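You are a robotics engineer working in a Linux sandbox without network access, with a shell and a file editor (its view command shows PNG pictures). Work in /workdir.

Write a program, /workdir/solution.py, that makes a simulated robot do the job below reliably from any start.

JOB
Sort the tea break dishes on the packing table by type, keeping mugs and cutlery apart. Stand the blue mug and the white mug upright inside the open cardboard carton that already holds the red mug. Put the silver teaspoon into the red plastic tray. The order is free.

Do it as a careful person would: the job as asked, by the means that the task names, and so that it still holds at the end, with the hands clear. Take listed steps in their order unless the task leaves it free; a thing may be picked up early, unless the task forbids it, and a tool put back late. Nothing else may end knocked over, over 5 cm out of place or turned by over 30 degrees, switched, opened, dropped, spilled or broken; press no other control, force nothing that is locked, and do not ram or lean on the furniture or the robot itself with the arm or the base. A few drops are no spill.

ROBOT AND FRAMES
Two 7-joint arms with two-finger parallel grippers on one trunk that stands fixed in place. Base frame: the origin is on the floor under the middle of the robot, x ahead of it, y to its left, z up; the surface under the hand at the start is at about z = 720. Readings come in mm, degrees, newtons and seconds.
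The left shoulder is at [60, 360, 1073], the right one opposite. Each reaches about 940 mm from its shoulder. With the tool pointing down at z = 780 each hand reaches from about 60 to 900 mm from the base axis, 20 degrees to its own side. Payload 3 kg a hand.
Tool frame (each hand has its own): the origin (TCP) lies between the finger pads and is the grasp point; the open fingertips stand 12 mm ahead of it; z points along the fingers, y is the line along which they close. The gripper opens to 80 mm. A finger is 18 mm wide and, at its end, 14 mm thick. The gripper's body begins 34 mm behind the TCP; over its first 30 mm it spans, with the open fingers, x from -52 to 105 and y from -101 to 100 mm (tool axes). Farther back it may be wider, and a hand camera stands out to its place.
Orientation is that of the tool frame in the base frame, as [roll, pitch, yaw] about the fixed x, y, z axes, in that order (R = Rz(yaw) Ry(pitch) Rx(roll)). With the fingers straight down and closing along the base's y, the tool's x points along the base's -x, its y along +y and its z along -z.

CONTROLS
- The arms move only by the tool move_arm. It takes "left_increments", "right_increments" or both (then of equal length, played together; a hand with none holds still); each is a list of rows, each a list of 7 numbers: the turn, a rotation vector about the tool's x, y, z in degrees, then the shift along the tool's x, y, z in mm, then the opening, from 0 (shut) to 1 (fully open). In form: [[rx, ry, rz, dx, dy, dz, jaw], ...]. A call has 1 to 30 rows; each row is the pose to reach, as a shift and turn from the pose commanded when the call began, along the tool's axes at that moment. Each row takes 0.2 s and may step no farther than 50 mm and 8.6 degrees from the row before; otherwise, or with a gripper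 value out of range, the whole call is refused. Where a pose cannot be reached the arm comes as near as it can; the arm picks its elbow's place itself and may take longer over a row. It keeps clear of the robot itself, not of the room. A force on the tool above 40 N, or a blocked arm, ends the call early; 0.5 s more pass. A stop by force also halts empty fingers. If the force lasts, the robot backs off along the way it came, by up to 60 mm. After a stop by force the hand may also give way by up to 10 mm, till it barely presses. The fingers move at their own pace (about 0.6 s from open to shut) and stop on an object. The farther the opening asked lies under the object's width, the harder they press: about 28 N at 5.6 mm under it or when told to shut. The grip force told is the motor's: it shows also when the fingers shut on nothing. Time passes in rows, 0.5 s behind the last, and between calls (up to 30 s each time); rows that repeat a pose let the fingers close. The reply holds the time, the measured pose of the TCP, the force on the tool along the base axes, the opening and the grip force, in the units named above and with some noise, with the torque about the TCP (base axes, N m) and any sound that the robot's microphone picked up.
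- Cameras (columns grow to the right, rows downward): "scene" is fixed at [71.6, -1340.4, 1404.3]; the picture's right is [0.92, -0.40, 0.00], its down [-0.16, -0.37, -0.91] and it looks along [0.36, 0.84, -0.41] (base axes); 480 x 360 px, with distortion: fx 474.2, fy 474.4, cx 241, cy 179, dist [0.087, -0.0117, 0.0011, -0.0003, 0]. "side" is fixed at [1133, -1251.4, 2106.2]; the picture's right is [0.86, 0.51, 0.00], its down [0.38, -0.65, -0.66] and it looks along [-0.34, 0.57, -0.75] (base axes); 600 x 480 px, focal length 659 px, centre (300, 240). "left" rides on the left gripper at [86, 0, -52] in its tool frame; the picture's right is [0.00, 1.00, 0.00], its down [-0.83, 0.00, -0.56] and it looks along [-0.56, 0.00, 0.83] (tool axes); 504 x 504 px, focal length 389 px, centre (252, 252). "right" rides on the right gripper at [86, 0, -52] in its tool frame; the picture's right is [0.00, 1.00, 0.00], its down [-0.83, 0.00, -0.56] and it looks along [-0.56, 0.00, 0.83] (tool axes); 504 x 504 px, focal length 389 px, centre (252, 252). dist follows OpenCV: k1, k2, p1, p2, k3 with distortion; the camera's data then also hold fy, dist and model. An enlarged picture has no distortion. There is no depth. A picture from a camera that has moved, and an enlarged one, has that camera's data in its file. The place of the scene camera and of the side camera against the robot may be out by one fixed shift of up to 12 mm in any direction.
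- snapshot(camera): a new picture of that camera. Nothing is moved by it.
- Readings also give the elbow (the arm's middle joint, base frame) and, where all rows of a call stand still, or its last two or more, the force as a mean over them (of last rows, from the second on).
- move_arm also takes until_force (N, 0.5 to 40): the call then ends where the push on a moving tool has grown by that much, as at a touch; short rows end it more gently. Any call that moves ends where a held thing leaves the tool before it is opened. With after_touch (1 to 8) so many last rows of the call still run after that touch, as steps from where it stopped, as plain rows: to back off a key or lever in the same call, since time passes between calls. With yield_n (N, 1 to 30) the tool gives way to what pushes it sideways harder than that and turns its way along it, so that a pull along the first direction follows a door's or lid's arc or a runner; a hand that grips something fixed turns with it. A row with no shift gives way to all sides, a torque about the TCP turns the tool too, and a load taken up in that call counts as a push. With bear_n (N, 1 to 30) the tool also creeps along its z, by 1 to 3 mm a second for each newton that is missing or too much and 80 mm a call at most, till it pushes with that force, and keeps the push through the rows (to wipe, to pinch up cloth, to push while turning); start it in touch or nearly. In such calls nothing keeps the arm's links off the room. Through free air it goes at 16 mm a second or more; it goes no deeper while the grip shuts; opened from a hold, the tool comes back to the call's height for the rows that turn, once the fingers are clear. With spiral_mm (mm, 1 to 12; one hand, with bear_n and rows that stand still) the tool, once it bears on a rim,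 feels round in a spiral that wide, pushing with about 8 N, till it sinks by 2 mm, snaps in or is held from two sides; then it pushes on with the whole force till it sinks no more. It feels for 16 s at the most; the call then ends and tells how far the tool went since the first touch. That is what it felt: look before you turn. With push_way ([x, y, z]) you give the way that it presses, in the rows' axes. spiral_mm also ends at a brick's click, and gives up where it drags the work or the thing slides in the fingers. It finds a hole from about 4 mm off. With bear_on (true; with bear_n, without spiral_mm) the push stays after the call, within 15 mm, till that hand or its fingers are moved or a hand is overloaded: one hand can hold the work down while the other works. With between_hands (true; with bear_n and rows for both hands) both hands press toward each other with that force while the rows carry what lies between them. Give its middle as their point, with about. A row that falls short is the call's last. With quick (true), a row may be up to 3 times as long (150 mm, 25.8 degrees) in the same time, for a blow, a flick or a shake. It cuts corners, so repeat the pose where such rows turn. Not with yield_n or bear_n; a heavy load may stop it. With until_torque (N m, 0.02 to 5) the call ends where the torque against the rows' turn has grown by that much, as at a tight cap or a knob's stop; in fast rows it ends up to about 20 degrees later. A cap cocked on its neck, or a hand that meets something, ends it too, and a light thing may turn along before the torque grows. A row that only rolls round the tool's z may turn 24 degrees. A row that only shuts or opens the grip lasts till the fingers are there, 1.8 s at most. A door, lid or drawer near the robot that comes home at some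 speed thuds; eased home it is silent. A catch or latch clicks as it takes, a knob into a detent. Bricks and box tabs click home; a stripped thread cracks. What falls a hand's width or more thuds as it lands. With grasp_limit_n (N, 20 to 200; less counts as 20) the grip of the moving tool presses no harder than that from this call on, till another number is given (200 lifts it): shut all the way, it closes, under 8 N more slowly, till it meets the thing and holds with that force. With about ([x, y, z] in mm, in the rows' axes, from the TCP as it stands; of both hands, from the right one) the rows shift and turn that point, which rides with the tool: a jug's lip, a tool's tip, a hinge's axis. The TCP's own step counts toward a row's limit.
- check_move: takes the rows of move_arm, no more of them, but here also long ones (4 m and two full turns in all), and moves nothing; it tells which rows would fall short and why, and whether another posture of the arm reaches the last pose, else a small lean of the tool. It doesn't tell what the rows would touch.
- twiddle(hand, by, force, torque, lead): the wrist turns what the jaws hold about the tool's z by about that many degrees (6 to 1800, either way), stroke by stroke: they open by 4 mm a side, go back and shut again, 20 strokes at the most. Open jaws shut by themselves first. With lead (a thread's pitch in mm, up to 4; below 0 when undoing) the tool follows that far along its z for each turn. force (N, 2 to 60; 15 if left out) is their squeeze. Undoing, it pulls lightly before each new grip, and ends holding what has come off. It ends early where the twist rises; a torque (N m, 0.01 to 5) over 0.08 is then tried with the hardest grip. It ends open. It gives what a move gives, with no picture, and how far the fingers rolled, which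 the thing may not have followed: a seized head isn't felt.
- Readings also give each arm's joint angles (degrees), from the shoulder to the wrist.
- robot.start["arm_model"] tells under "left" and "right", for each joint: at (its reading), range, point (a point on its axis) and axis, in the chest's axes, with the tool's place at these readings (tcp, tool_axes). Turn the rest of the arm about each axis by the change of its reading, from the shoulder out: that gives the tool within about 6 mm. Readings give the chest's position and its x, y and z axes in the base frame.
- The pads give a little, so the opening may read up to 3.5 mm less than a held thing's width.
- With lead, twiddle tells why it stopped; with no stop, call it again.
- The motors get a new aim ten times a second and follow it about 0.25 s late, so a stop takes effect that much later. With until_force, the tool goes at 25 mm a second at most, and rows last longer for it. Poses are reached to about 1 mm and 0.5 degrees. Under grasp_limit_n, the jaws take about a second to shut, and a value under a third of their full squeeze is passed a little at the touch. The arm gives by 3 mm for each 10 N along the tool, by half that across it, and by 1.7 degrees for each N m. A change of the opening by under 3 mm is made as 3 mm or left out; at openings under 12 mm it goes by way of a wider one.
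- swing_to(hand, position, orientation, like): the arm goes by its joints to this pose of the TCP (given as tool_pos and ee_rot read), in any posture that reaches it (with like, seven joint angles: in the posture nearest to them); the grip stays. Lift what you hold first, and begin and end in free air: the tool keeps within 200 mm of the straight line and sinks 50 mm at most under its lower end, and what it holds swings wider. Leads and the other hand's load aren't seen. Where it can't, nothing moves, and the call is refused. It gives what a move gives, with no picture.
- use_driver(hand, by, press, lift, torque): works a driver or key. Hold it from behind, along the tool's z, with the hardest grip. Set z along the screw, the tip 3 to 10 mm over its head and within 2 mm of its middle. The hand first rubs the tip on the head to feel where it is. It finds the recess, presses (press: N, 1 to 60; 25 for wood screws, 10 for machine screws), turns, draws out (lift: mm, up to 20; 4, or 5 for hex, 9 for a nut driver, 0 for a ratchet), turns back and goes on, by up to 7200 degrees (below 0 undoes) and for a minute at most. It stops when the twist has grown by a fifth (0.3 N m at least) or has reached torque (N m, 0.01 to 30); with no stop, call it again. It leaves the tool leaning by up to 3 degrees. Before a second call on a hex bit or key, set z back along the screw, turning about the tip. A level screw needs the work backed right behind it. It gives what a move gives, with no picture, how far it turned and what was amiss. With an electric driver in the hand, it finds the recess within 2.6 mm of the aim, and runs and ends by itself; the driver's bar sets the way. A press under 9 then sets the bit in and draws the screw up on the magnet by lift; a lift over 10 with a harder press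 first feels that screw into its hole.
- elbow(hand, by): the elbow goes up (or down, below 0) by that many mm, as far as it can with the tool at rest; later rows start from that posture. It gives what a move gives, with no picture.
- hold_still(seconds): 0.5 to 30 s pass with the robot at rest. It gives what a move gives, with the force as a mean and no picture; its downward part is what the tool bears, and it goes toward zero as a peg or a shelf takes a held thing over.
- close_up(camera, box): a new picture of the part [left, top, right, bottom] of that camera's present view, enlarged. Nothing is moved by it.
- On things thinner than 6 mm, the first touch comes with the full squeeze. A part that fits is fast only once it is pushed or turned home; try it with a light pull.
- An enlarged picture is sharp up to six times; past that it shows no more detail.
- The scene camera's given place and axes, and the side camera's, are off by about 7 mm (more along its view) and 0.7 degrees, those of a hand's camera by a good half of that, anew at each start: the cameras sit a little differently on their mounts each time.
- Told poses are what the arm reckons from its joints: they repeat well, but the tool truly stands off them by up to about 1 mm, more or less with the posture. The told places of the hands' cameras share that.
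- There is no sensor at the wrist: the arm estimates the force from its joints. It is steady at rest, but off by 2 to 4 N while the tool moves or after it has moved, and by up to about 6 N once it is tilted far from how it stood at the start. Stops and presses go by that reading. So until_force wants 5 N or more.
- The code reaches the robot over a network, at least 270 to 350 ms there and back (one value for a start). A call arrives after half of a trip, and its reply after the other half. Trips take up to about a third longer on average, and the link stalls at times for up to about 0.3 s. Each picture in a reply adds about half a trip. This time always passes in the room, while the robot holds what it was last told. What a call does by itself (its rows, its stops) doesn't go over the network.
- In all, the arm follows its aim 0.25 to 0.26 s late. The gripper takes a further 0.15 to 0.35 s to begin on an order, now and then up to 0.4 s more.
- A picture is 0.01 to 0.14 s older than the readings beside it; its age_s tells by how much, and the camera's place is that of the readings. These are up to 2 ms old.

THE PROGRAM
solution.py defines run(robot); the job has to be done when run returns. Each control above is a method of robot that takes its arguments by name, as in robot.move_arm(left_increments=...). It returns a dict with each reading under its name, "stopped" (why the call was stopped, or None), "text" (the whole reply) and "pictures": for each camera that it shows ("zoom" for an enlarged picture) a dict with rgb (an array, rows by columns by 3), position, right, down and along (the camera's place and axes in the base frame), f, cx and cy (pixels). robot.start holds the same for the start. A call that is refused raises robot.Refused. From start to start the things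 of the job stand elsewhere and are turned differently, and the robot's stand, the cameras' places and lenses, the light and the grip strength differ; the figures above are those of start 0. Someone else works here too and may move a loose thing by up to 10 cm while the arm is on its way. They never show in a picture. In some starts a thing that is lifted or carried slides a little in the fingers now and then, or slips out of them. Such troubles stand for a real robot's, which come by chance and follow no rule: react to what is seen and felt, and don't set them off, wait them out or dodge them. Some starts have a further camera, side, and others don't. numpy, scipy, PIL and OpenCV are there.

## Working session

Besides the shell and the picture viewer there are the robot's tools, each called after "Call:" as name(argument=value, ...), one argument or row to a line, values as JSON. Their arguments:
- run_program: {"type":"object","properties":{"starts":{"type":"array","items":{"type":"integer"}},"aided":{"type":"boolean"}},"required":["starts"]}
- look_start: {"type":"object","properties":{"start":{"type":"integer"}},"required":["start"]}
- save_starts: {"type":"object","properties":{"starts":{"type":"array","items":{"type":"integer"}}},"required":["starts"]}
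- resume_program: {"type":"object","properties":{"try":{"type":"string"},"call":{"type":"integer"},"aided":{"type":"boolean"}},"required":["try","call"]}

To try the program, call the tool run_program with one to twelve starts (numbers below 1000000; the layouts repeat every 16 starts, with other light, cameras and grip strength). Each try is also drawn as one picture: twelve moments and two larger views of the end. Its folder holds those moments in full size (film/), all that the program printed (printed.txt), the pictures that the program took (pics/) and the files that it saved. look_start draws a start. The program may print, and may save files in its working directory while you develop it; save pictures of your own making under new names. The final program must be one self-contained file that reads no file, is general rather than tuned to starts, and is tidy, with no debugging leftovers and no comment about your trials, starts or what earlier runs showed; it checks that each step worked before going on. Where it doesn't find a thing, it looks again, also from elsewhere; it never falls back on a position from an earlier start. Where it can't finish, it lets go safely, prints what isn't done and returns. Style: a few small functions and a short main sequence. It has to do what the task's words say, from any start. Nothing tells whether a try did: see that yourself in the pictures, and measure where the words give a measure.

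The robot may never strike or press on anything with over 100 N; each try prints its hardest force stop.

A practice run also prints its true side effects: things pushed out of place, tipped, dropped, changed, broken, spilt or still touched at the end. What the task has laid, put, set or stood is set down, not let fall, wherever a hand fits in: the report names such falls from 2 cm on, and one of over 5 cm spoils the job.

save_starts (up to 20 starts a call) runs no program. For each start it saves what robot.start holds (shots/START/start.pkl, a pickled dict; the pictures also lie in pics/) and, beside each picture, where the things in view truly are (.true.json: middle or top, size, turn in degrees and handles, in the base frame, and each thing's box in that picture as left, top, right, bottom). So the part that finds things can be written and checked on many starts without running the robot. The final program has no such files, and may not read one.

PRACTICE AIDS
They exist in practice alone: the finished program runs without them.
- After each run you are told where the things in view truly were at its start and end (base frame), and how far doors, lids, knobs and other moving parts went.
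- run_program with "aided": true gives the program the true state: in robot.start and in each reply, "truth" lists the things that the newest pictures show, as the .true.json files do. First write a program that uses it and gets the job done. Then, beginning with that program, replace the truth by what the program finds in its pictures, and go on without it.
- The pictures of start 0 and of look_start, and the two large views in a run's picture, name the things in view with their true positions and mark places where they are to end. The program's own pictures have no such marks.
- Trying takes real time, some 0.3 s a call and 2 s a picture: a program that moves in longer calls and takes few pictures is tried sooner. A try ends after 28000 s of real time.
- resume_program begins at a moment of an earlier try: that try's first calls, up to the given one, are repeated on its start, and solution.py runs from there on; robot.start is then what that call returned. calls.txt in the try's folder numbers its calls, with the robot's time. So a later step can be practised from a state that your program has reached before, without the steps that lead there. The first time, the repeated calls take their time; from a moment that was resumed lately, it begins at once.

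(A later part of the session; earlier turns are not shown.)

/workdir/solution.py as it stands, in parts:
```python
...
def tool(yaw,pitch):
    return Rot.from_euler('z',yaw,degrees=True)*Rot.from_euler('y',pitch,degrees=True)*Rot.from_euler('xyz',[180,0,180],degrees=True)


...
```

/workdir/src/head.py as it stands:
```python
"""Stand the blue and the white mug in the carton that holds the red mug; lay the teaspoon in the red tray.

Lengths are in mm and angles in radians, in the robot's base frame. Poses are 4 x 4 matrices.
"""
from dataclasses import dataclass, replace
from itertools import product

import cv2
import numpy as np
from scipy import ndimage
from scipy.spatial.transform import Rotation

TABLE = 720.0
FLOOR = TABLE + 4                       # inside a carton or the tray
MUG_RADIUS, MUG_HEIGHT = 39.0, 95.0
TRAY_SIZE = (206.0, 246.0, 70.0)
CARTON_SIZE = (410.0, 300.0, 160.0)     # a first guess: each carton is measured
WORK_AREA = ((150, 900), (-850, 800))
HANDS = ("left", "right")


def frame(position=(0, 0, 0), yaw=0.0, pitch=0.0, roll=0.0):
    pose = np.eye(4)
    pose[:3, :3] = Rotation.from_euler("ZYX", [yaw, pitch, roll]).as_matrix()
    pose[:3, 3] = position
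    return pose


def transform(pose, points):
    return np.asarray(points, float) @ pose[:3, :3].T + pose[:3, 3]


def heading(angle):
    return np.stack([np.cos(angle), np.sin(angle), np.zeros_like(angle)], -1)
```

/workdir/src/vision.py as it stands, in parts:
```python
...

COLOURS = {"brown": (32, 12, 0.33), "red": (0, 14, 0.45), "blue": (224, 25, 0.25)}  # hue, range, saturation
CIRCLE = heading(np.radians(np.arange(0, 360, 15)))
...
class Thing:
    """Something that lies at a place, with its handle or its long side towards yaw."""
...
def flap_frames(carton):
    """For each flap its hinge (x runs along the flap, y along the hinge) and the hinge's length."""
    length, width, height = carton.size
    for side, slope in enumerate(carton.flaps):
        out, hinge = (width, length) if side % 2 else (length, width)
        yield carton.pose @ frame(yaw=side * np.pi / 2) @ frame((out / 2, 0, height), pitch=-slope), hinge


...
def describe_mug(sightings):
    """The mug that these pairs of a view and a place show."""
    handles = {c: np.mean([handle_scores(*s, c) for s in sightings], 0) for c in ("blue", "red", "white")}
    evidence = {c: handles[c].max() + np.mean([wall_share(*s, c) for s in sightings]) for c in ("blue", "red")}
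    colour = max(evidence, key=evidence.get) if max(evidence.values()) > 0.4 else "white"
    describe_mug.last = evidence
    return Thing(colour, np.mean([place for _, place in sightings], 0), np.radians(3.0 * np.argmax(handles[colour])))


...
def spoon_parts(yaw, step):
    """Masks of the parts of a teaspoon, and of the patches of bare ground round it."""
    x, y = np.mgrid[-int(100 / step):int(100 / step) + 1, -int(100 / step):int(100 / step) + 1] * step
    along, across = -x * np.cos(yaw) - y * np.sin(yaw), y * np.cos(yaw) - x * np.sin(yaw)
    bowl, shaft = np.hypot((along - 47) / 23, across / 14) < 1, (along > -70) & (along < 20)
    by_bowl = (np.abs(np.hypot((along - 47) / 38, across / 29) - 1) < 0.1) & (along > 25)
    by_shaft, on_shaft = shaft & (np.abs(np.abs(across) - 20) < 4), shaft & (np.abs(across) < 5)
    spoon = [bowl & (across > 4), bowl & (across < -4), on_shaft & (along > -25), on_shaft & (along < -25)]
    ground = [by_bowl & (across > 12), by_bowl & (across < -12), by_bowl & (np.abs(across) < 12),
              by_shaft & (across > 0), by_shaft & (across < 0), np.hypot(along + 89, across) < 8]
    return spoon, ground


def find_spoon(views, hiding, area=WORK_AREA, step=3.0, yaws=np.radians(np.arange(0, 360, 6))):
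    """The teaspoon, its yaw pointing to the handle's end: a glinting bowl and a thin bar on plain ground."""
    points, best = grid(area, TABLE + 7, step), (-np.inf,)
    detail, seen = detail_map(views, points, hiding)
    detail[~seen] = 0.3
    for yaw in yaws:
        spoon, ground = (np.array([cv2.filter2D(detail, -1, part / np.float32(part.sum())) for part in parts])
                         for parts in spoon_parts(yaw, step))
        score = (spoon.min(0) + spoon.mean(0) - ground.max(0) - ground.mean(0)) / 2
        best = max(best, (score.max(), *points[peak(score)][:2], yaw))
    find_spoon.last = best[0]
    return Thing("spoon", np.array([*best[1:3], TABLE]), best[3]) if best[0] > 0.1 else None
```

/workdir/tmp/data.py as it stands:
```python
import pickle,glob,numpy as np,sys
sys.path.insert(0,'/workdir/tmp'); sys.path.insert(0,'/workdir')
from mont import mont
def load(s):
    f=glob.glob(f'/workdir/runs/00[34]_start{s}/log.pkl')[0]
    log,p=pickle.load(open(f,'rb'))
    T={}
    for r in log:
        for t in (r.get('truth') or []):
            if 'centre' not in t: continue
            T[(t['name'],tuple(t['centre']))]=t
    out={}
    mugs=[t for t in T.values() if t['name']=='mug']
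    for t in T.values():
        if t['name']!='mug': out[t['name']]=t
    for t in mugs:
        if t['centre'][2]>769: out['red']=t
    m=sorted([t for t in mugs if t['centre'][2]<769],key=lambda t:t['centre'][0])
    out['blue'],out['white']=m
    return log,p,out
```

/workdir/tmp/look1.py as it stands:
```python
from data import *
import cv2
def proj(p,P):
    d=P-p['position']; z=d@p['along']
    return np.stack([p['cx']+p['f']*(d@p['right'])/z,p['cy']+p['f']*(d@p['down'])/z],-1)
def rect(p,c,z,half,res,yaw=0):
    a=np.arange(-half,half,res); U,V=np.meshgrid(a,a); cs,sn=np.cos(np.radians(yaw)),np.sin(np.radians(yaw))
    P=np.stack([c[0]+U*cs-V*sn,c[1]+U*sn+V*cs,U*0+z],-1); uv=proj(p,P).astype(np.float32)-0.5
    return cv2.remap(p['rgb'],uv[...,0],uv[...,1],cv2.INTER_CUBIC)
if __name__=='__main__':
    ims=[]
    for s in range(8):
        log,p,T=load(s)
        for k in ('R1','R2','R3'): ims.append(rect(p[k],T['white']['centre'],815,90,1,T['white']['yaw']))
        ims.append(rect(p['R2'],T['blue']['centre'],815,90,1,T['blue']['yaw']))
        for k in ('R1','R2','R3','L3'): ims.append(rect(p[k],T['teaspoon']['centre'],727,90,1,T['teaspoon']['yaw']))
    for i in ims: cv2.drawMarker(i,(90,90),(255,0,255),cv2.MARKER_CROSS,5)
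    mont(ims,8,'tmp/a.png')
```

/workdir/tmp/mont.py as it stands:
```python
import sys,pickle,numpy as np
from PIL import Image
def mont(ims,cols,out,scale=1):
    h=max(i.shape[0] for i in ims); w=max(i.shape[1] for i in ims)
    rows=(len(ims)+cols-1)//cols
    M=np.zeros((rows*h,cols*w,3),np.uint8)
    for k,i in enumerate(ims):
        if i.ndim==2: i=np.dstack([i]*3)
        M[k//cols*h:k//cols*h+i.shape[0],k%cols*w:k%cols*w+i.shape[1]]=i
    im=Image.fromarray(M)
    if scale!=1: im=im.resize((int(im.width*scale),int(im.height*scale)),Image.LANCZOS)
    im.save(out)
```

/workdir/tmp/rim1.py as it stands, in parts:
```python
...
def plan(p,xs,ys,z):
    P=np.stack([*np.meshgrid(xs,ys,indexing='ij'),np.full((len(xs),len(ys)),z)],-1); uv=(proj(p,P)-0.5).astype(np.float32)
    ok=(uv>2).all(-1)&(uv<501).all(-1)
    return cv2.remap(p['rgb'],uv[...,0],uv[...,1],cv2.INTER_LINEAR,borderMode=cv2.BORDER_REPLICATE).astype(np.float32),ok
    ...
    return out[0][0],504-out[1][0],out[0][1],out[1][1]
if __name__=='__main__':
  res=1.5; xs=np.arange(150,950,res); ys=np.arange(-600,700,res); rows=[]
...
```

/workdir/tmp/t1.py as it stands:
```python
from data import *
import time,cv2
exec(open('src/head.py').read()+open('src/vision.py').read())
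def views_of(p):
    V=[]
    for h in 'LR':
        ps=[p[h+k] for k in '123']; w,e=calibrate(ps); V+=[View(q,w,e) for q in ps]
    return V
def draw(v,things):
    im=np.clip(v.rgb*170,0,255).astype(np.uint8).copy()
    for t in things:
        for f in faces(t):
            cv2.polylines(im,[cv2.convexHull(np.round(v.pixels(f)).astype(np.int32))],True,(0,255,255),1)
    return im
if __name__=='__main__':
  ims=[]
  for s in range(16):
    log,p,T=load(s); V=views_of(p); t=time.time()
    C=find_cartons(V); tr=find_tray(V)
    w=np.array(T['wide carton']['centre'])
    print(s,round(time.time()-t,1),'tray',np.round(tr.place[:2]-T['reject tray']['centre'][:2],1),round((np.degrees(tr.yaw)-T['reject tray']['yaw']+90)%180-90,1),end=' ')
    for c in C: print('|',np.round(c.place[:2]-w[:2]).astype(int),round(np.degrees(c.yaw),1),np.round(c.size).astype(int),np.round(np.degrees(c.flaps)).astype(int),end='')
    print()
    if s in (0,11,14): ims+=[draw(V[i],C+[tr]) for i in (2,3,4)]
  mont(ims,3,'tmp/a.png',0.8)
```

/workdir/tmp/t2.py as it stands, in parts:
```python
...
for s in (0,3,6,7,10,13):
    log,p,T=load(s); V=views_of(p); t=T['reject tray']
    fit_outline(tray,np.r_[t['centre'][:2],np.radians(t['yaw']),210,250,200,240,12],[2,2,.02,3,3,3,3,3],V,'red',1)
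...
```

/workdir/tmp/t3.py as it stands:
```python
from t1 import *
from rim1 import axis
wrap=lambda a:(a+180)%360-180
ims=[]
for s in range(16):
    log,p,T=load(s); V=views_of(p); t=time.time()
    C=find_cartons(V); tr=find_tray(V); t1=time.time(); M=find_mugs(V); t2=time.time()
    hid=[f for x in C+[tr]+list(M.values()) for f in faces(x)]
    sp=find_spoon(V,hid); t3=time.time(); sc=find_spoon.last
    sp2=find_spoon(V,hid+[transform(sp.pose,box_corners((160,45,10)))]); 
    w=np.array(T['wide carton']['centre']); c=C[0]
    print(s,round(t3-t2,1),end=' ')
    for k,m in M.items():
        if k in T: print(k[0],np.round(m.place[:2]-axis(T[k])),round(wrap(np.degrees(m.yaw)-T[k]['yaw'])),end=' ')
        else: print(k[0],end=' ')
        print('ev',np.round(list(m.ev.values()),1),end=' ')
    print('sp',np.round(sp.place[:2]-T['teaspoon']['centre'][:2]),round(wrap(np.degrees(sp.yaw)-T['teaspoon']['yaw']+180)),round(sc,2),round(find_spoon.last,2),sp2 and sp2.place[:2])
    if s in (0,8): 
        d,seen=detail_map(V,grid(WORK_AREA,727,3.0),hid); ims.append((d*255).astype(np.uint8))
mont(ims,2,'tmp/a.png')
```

View /workdir/tmp/a.png

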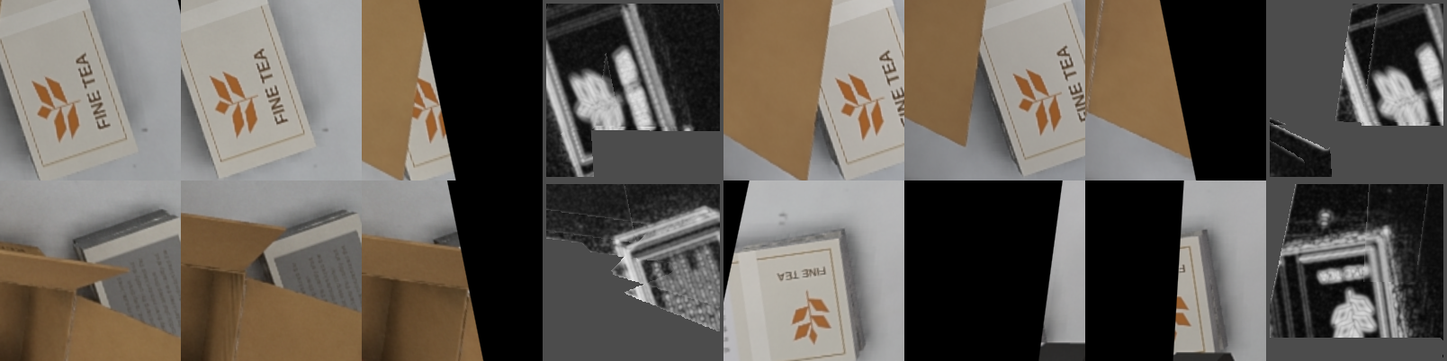

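```bash
cd /workdir; python3 - <<'E'
s=open('src/vision.py').read()
s=s.replace("by_shaft, on_shaft = shaft & (np.abs(np.abs(across) - 20) < 4), shaft & (np.abs(across) < 5)","by_shaft, on_shaft = shaft & (np.abs(np.abs(across) - 16) < 3), shaft & (np.abs(across) < 5)")
s=s.replace("    detail[~seen] = 0.3\n","    clutter = ndimage.gaussian_filter(detail, 50 / step) / (ndimage.gaussian_filter(1.0 * seen, 50 / step) + 0.01)\n    detail[~seen] = 0.3\n")
s=s.replace("score = (spoon.min(0) + spoon.mean(0) - ground.max(0) - ground.mean(0)) / 2","score = (spoon.min(0) + spoon.mean(0) - ground.max(0) - ground.mean(0)) / 2 - (clutter - 0.3).clip(0) * 1.5")
s=s.replace('> 0.4 else "white"','> 0.25 else "white"').replace('"red": (0, 14, 0.45)','"red": (0, 18, 0.45)')
open('src/vision.py','w').write(s)
s=open('tmp/t3.py').read()
s=s.replace("    for k,m in M.items():","    print([round(float(max(m.ev.values())),1) for m in M.values()],end='')\n    for k,m in {}.items():")
open('tmp/t3.py','w').write(s)
E
python3 tmp/t3.py
```

```text
0 3.0 [0.9, 0.0, 0.9]sp [-10.   2.] -3 0.42 0.21 [249. 311.]
1 3.1 [1.0, 1.0, 0.0]sp [ 1. -8.] 0 0.42 0.2 [249. 311.]
2 3.0 [1.1, 1.1, 0.0]sp [-1.  2.] -2 0.46 0.22 [249. 308.]
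3 3.1 [0.8, 0.9, 0.0]sp [-4. -2.] -2 0.52 0.16 [198. 713.]
4 2.9 [0.9, 0.0, 1.0]sp [ 0. -5.] 0 0.4 0.14 [ 201. -733.]
5 2.9 [0.9, 1.4, 0.0]sp [-7.  4.] 2 0.43 0.16 [ 198. -739.]
6 3.0 [1.0, 1.1, 0.0]sp [2. 4.] 0 0.44 0.17 [300. 332.]
7 3.0 [1.0, 0.9, 0.0]sp [ 3. -3.] 0 0.4 0.25 [594. 680.]
8 2.7 [1.0, 1.0, 0.0]sp [ 2. -7.] 0 0.47 0.22 [ 180. -430.]
9 3.1 [1.0, 1.1, 0.0]sp [ 1. -7.] 0 0.4 0.13 [ 255. -343.]
10 3.0 [0.8, 0.8, 0.0]sp [3. 6.] 4 0.39 0.23 [537. 710.]
11 3.2 [1.1, 1.0, 0.0]sp [ 6. 11.] -1 0.38 0.13 [ 255. -745.]
12 3.2 [1.0, 0.0, 0.7]sp [ 3. -1.] -3 0.47 0.25 [591. 680.]
13 3.0 [0.9, 0.8, 0.0]sp [1. 4.] 3 0.42 0.21 [678. 533.]
14 3.1 [1.2, 1.0, 0.0]sp [ 6. -5.] 3 0.38 0.16 [297. 332.]
15 3.1 [1.0, 1.1, 0.0]sp [ 4. -2.] -1 0.39 0.14 [ 255. -340.]
```

```bash
cd /workdir; sed -i 's/if best\[0\] > 0.1 else None/if best[0] > 0.28 else None/' src/vision.py; cat > src/plan.py <<'E'

# ---------------------------------------------------------------- planning
# A tool pose is x, y, z, yaw, pitch, roll; with the three angles at zero the fingers point down and close along y.

SAFE_HEIGHT = TABLE + 420   # what hangs from a tool at this height passes over the flaps
OPENING = 40.0
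LEANS = np.r_[[[0, 0, 0]], 0.45 * CIRCLE[::3]] + (0, 0, 1)
FOREARM = [(-10, 0, 55), (40, 0, 55), (82, 0, 52), (90, -55, 38), (85, -105, 36), (65, -150, 44),
           (30, -190, 54), (0, -235, 60), (0, -290, 62), (0, -345, 64)]  # aside, along, radius: from the wrist
FINGERS = [(0, side * (OPENING / 2 + y), z, r) for side in (1, -1) for y, z, r in ((7, 2, 10), (12, -12, 11), (15, -26, 12))]
GRIPPER = ([(0, y, z, r) for z, r in ((-54, 20), (-80, 23)) for y in np.linspace(-82, 82, 9)]
           + [(0, 0, z, 50) for z in (-130, -165, -205, -245)]
           + [(90, 0, -54, 20), (60, 0, -78, 10), (-38, 0, -57, 19), (-38, 0, -78, 19), (0, 92, -105, 14),
              (-35, -35, -127, 30), (-52, -52, -122, 24)])


def tool_axes(poses):
    return Rotation.from_euler("ZYX", poses[..., 3:]).as_matrix() * (-1, 1, -1)


def wrap(angle):
    return (angle + np.pi) % (2 * np.pi) - np.pi


class Arm:
    """The kinematics and the bulk of an arm, for many postures at once."""

    def __init__(self, start, hand):
        model, chest = start["arm_model"][hand], np.array(start["chest position"])
        self.hand, self.sign = hand, 1 if hand == "right" else -1
        self.rest, self.limits = np.radians(model["at"]), np.radians(model["range"]).T
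        self.points, self.axes = np.array(model["point"]) + chest, np.array(model["axis"])
        self.tool = np.array(model["tcp"]) + chest, np.array(model["tool_axes"]).T
        self.gripper = np.array(GRIPPER + FINGERS) * (1, self.sign, 1, 1)

    def forward(self, joints):
        """The tool's position and axes, and a point and an axis for each joint."""
        turn, shift, points, axes = np.eye(3)[None], np.zeros((len(joints), 3)), [], []
        for angle, point, axis in zip((joints - self.rest).T, self.points, self.axes):
            points.append(turn @ point + shift)
            turn = turn @ Rotation.from_rotvec(np.outer(angle, axis)).as_matrix()
            shift = points[-1] - turn @ point
            axes.append(turn @ axis)
        return turn @ self.tool[0] + shift, turn @ self.tool[1], np.stack(points, 1), np.stack(axes, 1)

    def track(self, joints, poses, rounds=2):
        """Move to the poses by the least joint motion, as the robot does."""
        for _ in range(rounds):
            position, turn, points, axes = self.forward(joints)
            slopes = np.dstack([np.cross(axes, position[:, None] - points) / 1000, axes])
            error = np.c_[(poses[:, :3] - position) / 1000, Rotation.from_matrix(tool_axes(poses) @ turn.mT).as_rotvec()]
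            change = (slopes @ np.linalg.solve(slopes.mT @ slopes + 1e-4 * np.eye(6), error[..., None]))[..., 0]
            joints = joints + change / np.maximum(1, np.abs(change).max(1, keepdims=True) / 0.4)
        return joints

    def posture(self, poses):
        """Joint angles for the poses, with the elbow up."""
        bearing = np.arctan2(*(poses[:, :2] - self.points[0, :2]).T[::-1])
        joints = np.tile(np.radians([0.0, 10, 0, 110, 0, 70, 0]), (len(poses), 1))
        joints[:, 0] = self.sign * bearing
        joints[:, 6] = wrap(self.sign * (bearing - poses[:, 3]) + np.pi / 4) - np.pi / 4
        return self.track(joints, poses, 12)

    def balls(self, joints, load):
        """Balls (x, y, z, radius) that fill the arm, its gripper and the load, which is in the tool's frame."""
        position, turn, points, axes = self.forward(joints)
        links = [(points[:, 4] + self.sign * (aside * axes[:, 5] + along * axes[:, 4]), r) for aside, along, r in FOREARM]
        links += [(points[:, 3] + aside * axes[:, 3], 65) for aside in (-55, 0, 55)]
        links += [((points[:, 4] + position - 207 * turn[:, :, 2]) / 2, 52)]
        held = np.concatenate([np.broadcast_to(b, (len(joints), *np.shape(b)[-2:])) for b in (self.gripper, load)], 1)
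        held[..., :3] = position[:, None] + held[..., :3] @ turn.mT
        return np.concatenate([np.stack([np.c_[c, np.full(len(c), r)] for c, r in links], 1), held], 1)

E
cat > tmp/t5.py <<'E'
from data import *
import cv2
from look1 import proj
exec(open('src/head.py').read()+open('src/vision.py').read()+open('src/plan.py').read())
def over(p,st,r,hands,k=1):
    im=cv2.resize(p['rgb'],None,fx=k,fy=k,interpolation=cv2.INTER_CUBIC)
    for h in hands:
        B=Arm(st,h).balls(np.radians([r[h+'_joint angles']]),np.zeros((0,4)))[0]
        for b in B:
            z=(b[:3]-p['position'])@p['along']
            if z>50: cv2.circle(im,tuple(np.round(proj(p,b[:3])*k).astype(int)),int(b[3]*p['f']/z*k),(0,255,0),1)
    return im
log,p=pickle.load(open('runs/005_start9/log.pkl','rb'))
ims=[over(v[0],log[0][1],v[1],['right'],2)[500:,100:800] for v in list(p.values())[:2]]
for s,c,box in ((6,'side',(0,508,100,800)),(7,'scene',(0,508,200,900))):
    st=pickle.load(open(f'shots/{s}/start.pkl','rb')); ims.append(over(st['pictures'][c],st,st,HANDS,2 if c=='scene' else 1.3)[box[0]:box[1],box[2]-100*(c=='side'):box[3]-100*(c=='side')])
mont(ims,2,'tmp/a.png')
E
python3 tmp/t5.py
```

```text
(no output)
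```

View /workdir/tmp/a.png

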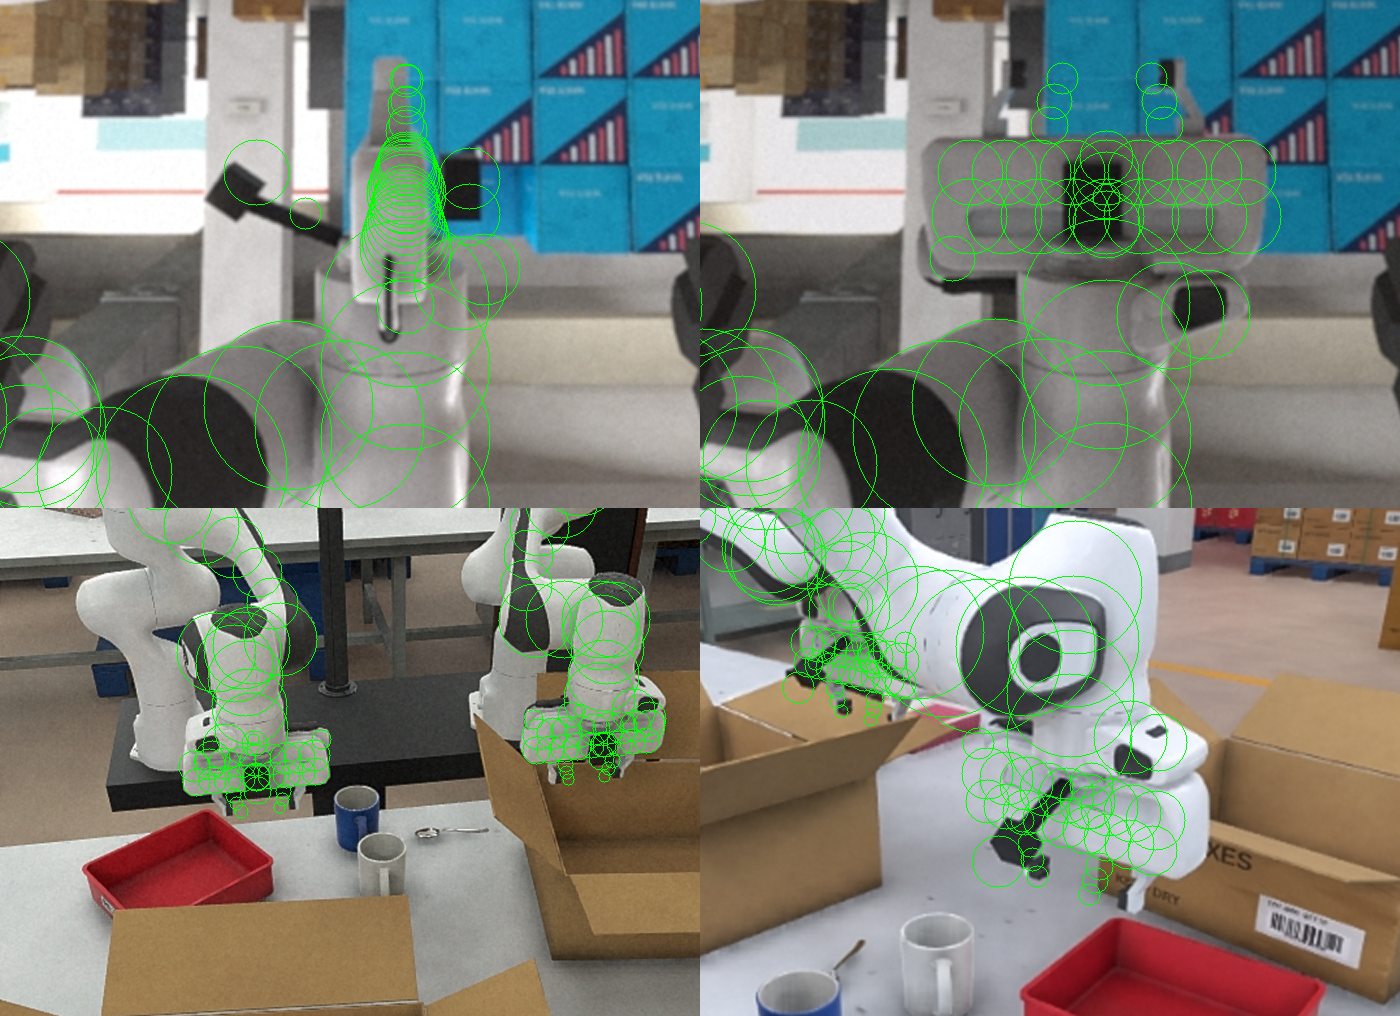

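```bash
cd /workdir; sed -i 's/for z in (-130, -165, -205, -245)\]/for z in (-130, -170, -210, -250)]/' src/plan.py; cat >> src/plan.py <<'E'

def blocks_of(thing):
    """The thing as blocks: the pose of the middle, the half sizes and a radius added round the sides."""
    if thing.name == "spoon":
        return [(thing.pose @ frame((0, 0, 6)), (58, 0, 6), 14)]
    if not thing.size:
        return [(thing.pose @ frame((0, 0, MUG_HEIGHT / 2)), (0, 0, MUG_HEIGHT / 2), MUG_RADIUS),
                (thing.pose @ frame((55, 0, 55)), (16, 0, 34), 6)]
    length, width, height = thing.size
    blocks = []
    for side in range(4):
        out, wall = (width, length) if side % 2 else (length, width)
        pose = thing.pose @ frame(yaw=side * np.pi / 2) @ frame((out / 2 - 3, 0, height / 2))
        blocks.append((pose, (3, wall / 2, height / 2), 0))
    flap = min(length, width) / 4
    return blocks + [(pose @ frame((flap, 0, 0)), (flap, hinge / 2, 3), 0) for pose, hinge in flap_frames(thing)]


def balls_of(thing):
    """Balls that fill a mug or the spoon."""
    if thing.name == "spoon":
        balls = np.array([(x, 0, 7, 14 if x < -30 else 6) for x in (-57, -40, -20, 0, 20, 35, 50, 65)], float)
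    else:
        balls = np.array([(*26 * c[:2], z, 13) for c in CIRCLE[::3] for z in (10, 80)]
                         + [(0, 0, 48, MUG_RADIUS), (66, 0, 40, 11), (66, 0, 70, 11)])
    return np.c_[transform(thing.pose, balls[:, :3]), balls[:, 3]]


class Room:
    """What an arm has to keep clear of."""

    def __init__(self, things):
        robot = [(frame((60, y, 950)), (0, 0, 220), 110) for y in (-360, 360)] + [(frame((0, 0, 700)), (200, 520, 40), 0)]
        poses, halves, radii = zip(*robot, *[block for thing in things for block in blocks_of(thing)])
        self.inverse = np.linalg.inv(poses).astype(np.float32)
        self.halves, self.radii = np.float32(halves), np.float32(radii)

    def gaps(self, balls):
        """For each set of balls, its least distance from each block."""
        balls = np.float32(balls)
        x, y, z = (np.abs(balls[..., :3] @ self.inverse[:, i, :3].T + self.inverse[:, i, 3]) - self.halves[:, i]
                   for i in range(3))
        side = np.sqrt(x.clip(0) ** 2 + y.clip(0) ** 2) - self.radii
        return (np.sqrt(side.clip(0) ** 2 + z.clip(0) ** 2) - balls[..., 3:]).min(-2)


def between(start, end, length, angle):
    """Poses after start up to end, no farther apart than that length and angle."""
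    change = np.atleast_2d(end - start)
    count = max(np.linalg.norm(change[:, :3], axis=1).max() / length, np.abs(change[:, 3:]).sum(1).max() / angle)
    return [start + (end - start) * share for share in np.linspace(0, 1, int(count) + 2)[1:]]


def rehearse(arm, joints, paths, load, room):
    """The cost of following each path of poses, infinite if it cannot be done, and the postures at the ends."""
    poses = [paths[:, 0]] + [p for i in range(1, paths.shape[1]) for p in between(paths[:, i - 1], paths[:, i], 25, 0.2)]
    gaps, slack = np.inf, np.inf
    for pose in poses:
        joints = arm.track(joints, pose)
        balls = arm.balls(joints, load)
        bulk = np.r_[:len(FOREARM) + 4 + len(GRIPPER)]
        gaps = np.minimum(gaps, np.c_[room.gaps(balls), (balls[:, bulk, 2] - balls[:, bulk, 3]).min(1) - FLOOR])
        margins = np.degrees(np.minimum(joints - arm.limits[0], arm.limits[1] - joints)) - (0, 0, 0, 28 * 0, 0, 0, 0)
        reach = np.minimum(np.degrees(joints[:, 3]) - 32, 10 - 5 * np.linalg.norm(arm.forward(joints)[0] - pose[:, :3], axis=1) + 90 * 0)
        slack = np.minimum(slack, np.minimum(margins.min(1) - 8, np.where(reach < 0, -1, np.degrees(joints[:, 3]) - 32)))
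    cost = 100 * np.exp(-gaps.clip(0) / 8).sum(1) + 20 * np.exp(-slack.clip(0) / 8)
    return np.where((gaps.min(1) > 4) & (slack > 0), cost, np.inf), joints


def cheapest(costs, count):
    order = np.argsort(costs)[:count]
    return order[np.isfinite(costs[order])]


def descents(poses, hover):
    """For each pose and lean, the path down to it: from the safe height, by a hovering pose, the last bit plumb."""
    paths = np.tile(poses[:, None, None], (1, len(LEANS), 4, 1))
    paths[:, :, :3, 2] += 35
    paths[:, :, 1, :3] += LEANS * (hover - 35)
    paths[:, :, 0, :3] += LEANS * (SAFE_HEIGHT - paths[:, :, 0, 2:3])
    return paths.reshape(-1, 4, 6), np.tile(5.0 * LEANS[:, :2].any(1), len(poses))


def grasps(thing):
    """Tool poses that pinch a mug's wall or the spoon's handle, and how little each is liked."""
    poses, costs = [], []
    if thing.name == "spoon":
        for along, turn, pitch, roll in product((15, 30), (0, np.pi), np.radians(np.arange(-30, 31, 10)),
                                                np.radians(np.arange(-15, 16, 7.5))):
            height = 13 + 9 * abs(np.sin(pitch))
            poses.append([*transform(thing.pose, (along, 0, height)), thing.yaw + turn, pitch, roll])
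            costs.append(30 * abs(pitch) + 150 * abs(roll) + along / 3 - 5)
    else:
        for angle, turn, pitch in product(np.radians(np.arange(60, 301, 15)), (-np.pi / 2, np.pi / 2), (0, -0.3, 0.3)):
            point = (MUG_RADIUS - 2) * heading(angle) + (0, 0, MUG_HEIGHT - 14)
            poses.append([*transform(thing.pose, point), thing.yaw + angle + turn, pitch, 0])
            costs.append(40 * abs(pitch) + 3 * abs(np.sin(angle)))
    return np.array(poses), np.array(costs)


def in_tool(balls, poses):
    """The balls as they lie in the frame of each tool pose."""
    return np.dstack([(balls[:, :3] - poses[:, None, :3]) @ tool_axes(poses), np.tile(balls[:, 3], (len(poses), 1))])


def plan_picks(arm, thing, room, count, now=None):
    """The cheapest ways to pick the thing up: cost, path, and the posture at the top of the path."""
    poses, costs = grasps(thing)
    balls = balls_of(thing) - (0, 0, 0, 6)
    costs = costs + rehearse(arm, arm.posture(poses), poses[:, None], in_tool(balls, poses), room)[0]
    keep = cheapest(costs, 16)
    if not len(keep):
        return []
    paths, extra = descents(poses[keep], 130)
    joints = arm.posture(paths[:, 0])
    extra += np.repeat(grasps(thing)[1][keep], len(LEANS)) + rehearse(arm, joints, paths, in_tool(balls, paths[:, -1]), room)[0]
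    best = np.arange(len(keep)) * len(LEANS) + extra.reshape(len(keep), -1).argmin(1)
    return [(extra[i], paths[i], joints[i]) for i in best[cheapest(extra[best], count)]]


def plan_carry(arm, joints, start, thing, grasp, spots, room):
    """The cheapest path from the pose start to set the thing, held by that grasp, on one of the spots."""
    places, costs = np.repeat(spots[:, :3], 24, 0), np.repeat(spots[:, 4], 24)
    turns = wrap((spots[:, 3:4] + np.radians(np.arange(0, 360, 15))).ravel() - grasp[3])
    poses = np.tile(grasp, (len(places), 1))
    poses[:, :3] = places + Rotation.from_euler("z", turns[:, None]).apply(grasp[:3] - thing.place)
    poses[:, 3] += turns
    load, costs = in_tool(balls_of(thing), grasp[None]), costs + np.abs(turns)
    keep = cheapest(costs + rehearse(arm, arm.posture(poses), poses[:, None], load, room)[0], 30)
    if not len(keep):
        return np.inf, None
    paths, extra = descents(poses[keep], 200)
    paths = np.concatenate([np.tile(start, (len(paths), 1, 1)), paths], 1)
    extra += np.repeat(costs[keep], len(LEANS)) + rehearse(arm, np.tile(joints, (len(paths), 1)), paths, load, room)[0]
    return extra.min(), paths[extra.argmin()]


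def spots_in(box):
    """Places on the floor of a carton or the tray: x, y, z, the yaw of its sides and a cost."""
    x, y = (np.linspace(-1, 1, 2 * int(r / step) + 1) * r for r, step in
            [(s / 2 - 70, 30) if box.name == "carton" else (24, 12) for s in box.size[:2]])
    places = transform(box.pose, list(product(x, y, [FLOOR - TABLE])))
    return np.c_[places, np.full(len(places), box.yaw), np.zeros(len(places))]

E
cat > tmp/t6.py <<'E'
from data import *
import time
exec(open('src/head.py').read()+open('src/vision.py').read()+open('src/plan.py').read())
from rim1 import axis
def world(s):
    log,p,T=load(s); c=np.array(T['wide carton']['centre'][:2]); R=np.radians
    W={'carton':Thing('carton',np.r_[c,720],R(82),(420,300,172),tuple(R([44,60,44,10]))),
       'other':Thing('carton',np.r_[c+(430,-674),720],R(85),(400,300,152),tuple(R([30,20,30,30]))),
       'tray':Thing('tray',np.r_[T['reject tray']['centre'][:2],720],R(T['reject tray']['yaw']),TRAY_SIZE),
       'red':Thing('red',np.r_[c+(66,113),724],R(-90)),
       'spoon':Thing('spoon',np.r_[T['teaspoon']['centre'][:2],720],R(T['teaspoon']['yaw']+180))}
    for k in('blue','white'): W[k]=Thing(k,np.r_[axis(T[k]),720],R(T[k]['yaw']))
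    return log[0],W
if __name__=='__main__':
  for s in range(16):
    st,W=world(s); arms={h:Arm(st,h) for h in HANDS}; t=time.time(); print(s,end=' ')
    for k in ('blue','white','spoon'):
        room=Room([v for n,v in W.items() if n!=k]); res=[]
        print('|',k,end=' ')
        for h in HANDS:
            picks=plan_picks(arms[h],W[k],room,2)
            best=(np.inf,np.inf,None,None)
            for c,path,j in picks:
                c2,p2=plan_carry(arms[h],j,path[0],W[k],path[-1],spots_in(W['tray' if k=='spoon' else 'carton']),room)
                if c+c2<best[0]+best[1] or best[2] is None: best=(c,c2,path,p2)
            print(h[0],f'{best[0]:.0f}+{best[1]:.0f}',np.round(np.degrees(best[2][-1,4:])).astype(int) if best[2] is not None else '',end=' ')
            res.append(best)
        b=min(res,key=lambda b:b[0]+b[1])
        if b[3] is not None:
            turn=b[3][-1,3]-b[2][-1,3]
            W[k]=replace(W[k],place=b[3][-1,:3]+Rotation.from_euler('z',turn).apply(W[k].place-b[2][-1,:3]),yaw=W[k].yaw+turn)
    print(round(time.time()-t),flush=True)
E
python3 tmp/t6.py
```

```text
0 | blue l 0+3 [0 0] r 12+9 [0 0] | white l 6+13 [0 0] r 1+54 [0 0] | spoon l inf+inf  r inf+inf  4
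1 | blue l 3+2 [0 0] r 4+144 [0 0] | white l 0+22 [0 0] r 0+91 [0 0] | spoon l 70+inf [30  7] r 74+57 [10 15] 4
2 | blue l 0+2 [0 0] r 22+19 [-17   0] | white l inf+inf  r 67+65 [-17   0] | spoon l 8+inf [0 0] r 11+31 [0 0] 4
3 | blue l 3+2 [0 0] r 30+6 [17  0] | white l inf+inf  r inf+inf  | spoon l 30+inf [30  0] r 15+36 [0 0] 4
4 | blue l 0+4 [0 0] r 8+57 [0 0] | white l 21+16 [17  0] r 4+inf [0 0] | spoon l 149+inf [30 15] r 65+32 [10  7] 5
5 | blue l inf+inf  r 37+5 [0 0] | white l 8+17 [0 0] r 3+51 [0 0] | spoon l 11+inf [10  0] r 26+45 [10  0] 5
6 | blue l 2+3 [0 0] r 3+inf [0 0] | white l 1+20 [0 0] r 0+inf [0 0] | spoon l 58+35 [20  0] r 76+47 [10 15] 5
7 | blue l 3+2 [0 0] r 20+4 [0 0] | white l 9+86 [0 0] r 1+71 [0 0] | spoon l inf+inf  r 64+52 [20  0] 5
8 | blue l 9+1 [0 0] r 3+inf [0 0] | white l 5+57 [0 0] r 3+inf [0 0] | spoon l 57+inf [20  0] r 96+38 [-10 -15] 4
9 | blue l 0+1 [0 0] r 1+inf [0 0] | white l 6+27 [0 0] r 3+inf [0 0] | spoon l 95+inf [30 15] r 66+38 [10 15] 4
10 | blue l 12+3 [0 0] r inf+inf  | white l inf+inf  r 90+73 [17  0] | spoon l 60+inf [30  0] r 38+37 [-10   0] 3
11 | blue l 5+3 [0 0] r 0+15 [0 0] | white l inf+inf  r inf+inf  | spoon l 1+inf [0 0] r 15+25 [10  0] 4
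12 | blue l 3+2 [0 0] r 14+4 [0 0] | white l 22+30 [-17   0] r 3+26 [0 0] | spoon l 49+inf [0 7] r 48+30 [20  0] 5
13 | blue l 13+5 [0 0] r 34+3 [17  0] | white l inf+inf  r inf+inf  | spoon l 55+inf [10  0] r 22+40 [0 0] 3
14 | blue l 0+2 [0 0] r 1+inf [0 0] | white l inf+inf  r inf+inf  | spoon l 7+inf [0 0] r 6+31 [0 0] 3
15 | blue l 2+2 [0 0] r 4+36 [0 0] | white l 59+21 [17  0] r 25+inf [17  0] | spoon l 24+inf [10  0] r 16+48 [10  0] 5
```

```bash
cd /workdir; python3 - <<'E'
s=open('src/plan.py').read()
s=s.replace("LEANS = np.r_[[[0, 0, 0]], 0.45 * CIRCLE[::3]] + (0, 0, 1)","SIDESTEPS = np.r_[[[0, 0, 0]], 55 * CIRCLE[::3], 110 * CIRCLE[::3]]  # ways out from under a flap")
old=s[s.index("def rehearse"):s.index("def cheapest")]
s=s.replace(old,'''def rehearse(arm, joints, paths, load, room):
    """What following each path of poses costs in tight gaps and strained joints; infinite if it cannot be done."""
    poses = [paths[:, 0]] + [p for i in range(1, paths.shape[1]) for p in between(paths[:, i - 1], paths[:, i], 25, 0.2)]
    gaps, slack = np.inf, np.inf
    for pose in poses:
        joints = arm.track(joints, pose)
        balls = arm.balls(joints, load)
        body = balls[:, :-len(FINGERS) - load.shape[1]]
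        gaps = np.minimum(gaps, np.c_[room.gaps(balls), (body[..., 2] - body[..., 3]).min(1) - FLOOR])
        reached = np.linalg.norm(arm.forward(joints)[0] - pose[:, :3], axis=1) < 2
        margin = np.degrees(np.minimum(joints - arm.limits[0], arm.limits[1] - joints)) - JOINT_MARGINS
        slack = np.minimum(slack, np.where(reached, margin.min(1), -1))
    cost = 100 * np.exp(-gaps.clip(0) / 8).sum(1) + 20 * np.exp(-slack.clip(0) / 8)
    return np.where((gaps.min(1) > 4) & (slack > 0), cost, np.inf)


''')
s=s.replace("room)[0]","room)")
s=s.replace("FOREARM = [","JOINT_MARGINS = (8, 8, 8, 8, 8, 8, 8)\nFOREARM = [",1)
s=s.replace("        self.points, self.axes = np.array(model","        self.limits[0, 3] = np.radians(25)  # the elbow stays short of straight\n        self.points, self.axes = np.array(model")
s=s.replace("JOINT_MARGINS = (8, 8, 8, 8, 8, 8, 8)\n","").replace("- JOINT_MARGINS","- 8")
old=s[s.index("def descents"):s.index("def grasps")]
s=s.replace(old,'''def descents(poses, hover):
    """For each pose and sidestep, the path down to it by a high, a hovering and a near pose, and its cost."""
    paths = np.tile(poses[:, None, None], (1, len(SIDESTEPS), 4, 1))
    paths[:, :, :2, :3] += SIDESTEPS[:, None]
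    paths[:, :, 0, 2] = SAFE_HEIGHT
    paths[:, :, 1:3, 2] += (hover, 35)
    return paths.reshape(-1, 4, 6), np.tile(np.linalg.norm(SIDESTEPS, axis=1) / 10, len(poses))


''')
s=s.replace("LEANS","SIDESTEPS")
s=s.replace("(0, -0.3, 0.3)):","(0, -0.26, 0.26, -0.52, 0.52)):").replace("MUG_HEIGHT - 14)","MUG_HEIGHT - 15 + 8 * abs(pitch))")
s=s.replace('''def spots_in(box):
    """Places on the floor of a carton or the tray: x, y, z, the yaw of its sides and a cost."""''','''def spots_in(box, company):
    """Places on the floor of a carton or the tray: x, y, z, the yaw of its sides, and a cost that grows away from company."""''')
s=s.replace("np.zeros(len(places))]","0.08 * np.linalg.norm(places - company.place, axis=1)]")
open('src/plan.py','w').write(s)
s=open('tmp/t6.py').read()
s=s.replace("spots_in(W['tray' if k=='spoon' else 'carton'])","spots_in(*((W['tray'],W['tray']) if k=='spoon' else (W['carton'],W['red'])))")
open('tmp/t6.py','w').write(s)
E
python3 tmp/t6.py
```

```text
0 | blue l 0+15 [0 0] r 12+26 [0 0] | white l 6+24 [0 0] r 1+30 [0 0] | spoon l inf+inf  r 103+inf [30 15] 9
1 | blue l 3+13 [0 0] r 4+inf [0 0] | white l 0+27 [0 0] r 0+76 [0 0] | spoon l 81+inf [30 15] r 50+43 [-20   0] 8
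2 | blue l 0+13 [0 0] r 21+35 [-15   0] | white l inf+inf  r 87+62 [-30   0] | spoon l 9+inf [0 0] r 11+33 [0 0] 7
3 | blue l 3+15 [0 0] r 30+20 [-30   0] | white l inf+inf  r 64+60 [30  0] | spoon l 23+inf [20  0] r 8+37 [0 0] 7
4 | blue l 0+15 [0 0] r 8+121 [0 0] | white l 21+24 [15  0] r 4+123 [0 0] | spoon l 157+inf [30 15] r 52+43 [-20   0] 8
5 | blue l 33+15 [30  0] r 21+21 [0 0] | white l 8+26 [0 0] r 3+61 [0 0] | spoon l 11+inf [10  0] r 26+47 [10  0] 11
6 | blue l 2+14 [0 0] r 3+inf [0 0] | white l 1+22 [0 0] r 0+inf [0 0] | spoon l 72+42 [30  7] r 51+34 [-10  -7] 8
7 | blue l 3+13 [0 0] r 21+18 [0 0] | white l 10+26 [0 0] r 1+23 [0 0] | spoon l inf+inf  r inf+inf  8
8 | blue l 9+13 [0 0] r 3+inf [0 0] | white l 5+31 [0 0] r 3+inf [0 0] | spoon l 67+inf [10  7] r 52+44 [-10  -7] 8
9 | blue l 0+12 [0 0] r 2+inf [0 0] | white l 6+21 [0 0] r 3+inf [0 0] | spoon l 99+inf [30 15] r 52+32 [-10  -7] 8
10 | blue l 12+18 [0 0] r 33+19 [-30   0] | white l inf+inf  r 35+66 [15  0] | spoon l 56+inf [30 -7] r 32+39 [-10   0] 8
11 | blue l 5+17 [0 0] r 0+39 [0 0] | white l inf+inf  r 54+135 [30  0] | spoon l 1+inf [0 0] r 15+25 [10  0] 8
12 | blue l 3+14 [0 0] r 14+18 [0 0] | white l 22+27 [-15   0] r 3+21 [0 0] | spoon l 46+inf [ 0 -7] r 48+30 [20  0] 12
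13 | blue l 13+17 [0 0] r 36+18 [-30   0] | white l inf+inf  r inf+inf  | spoon l 56+inf [10  0] r 24+41 [0 0] 7
14 | blue l 0+16 [0 0] r 1+inf [0 0] | white l inf+inf  r 47+inf [30  0] | spoon l 7+inf [0 0] r 7+32 [0 0] 6
15 | blue l 3+16 [0 0] r 4+59 [0 0] | white l 31+62 [30  0] r 25+inf [0 0] | spoon l 25+inf [0 0] r 17+53 [10  0] 8
```

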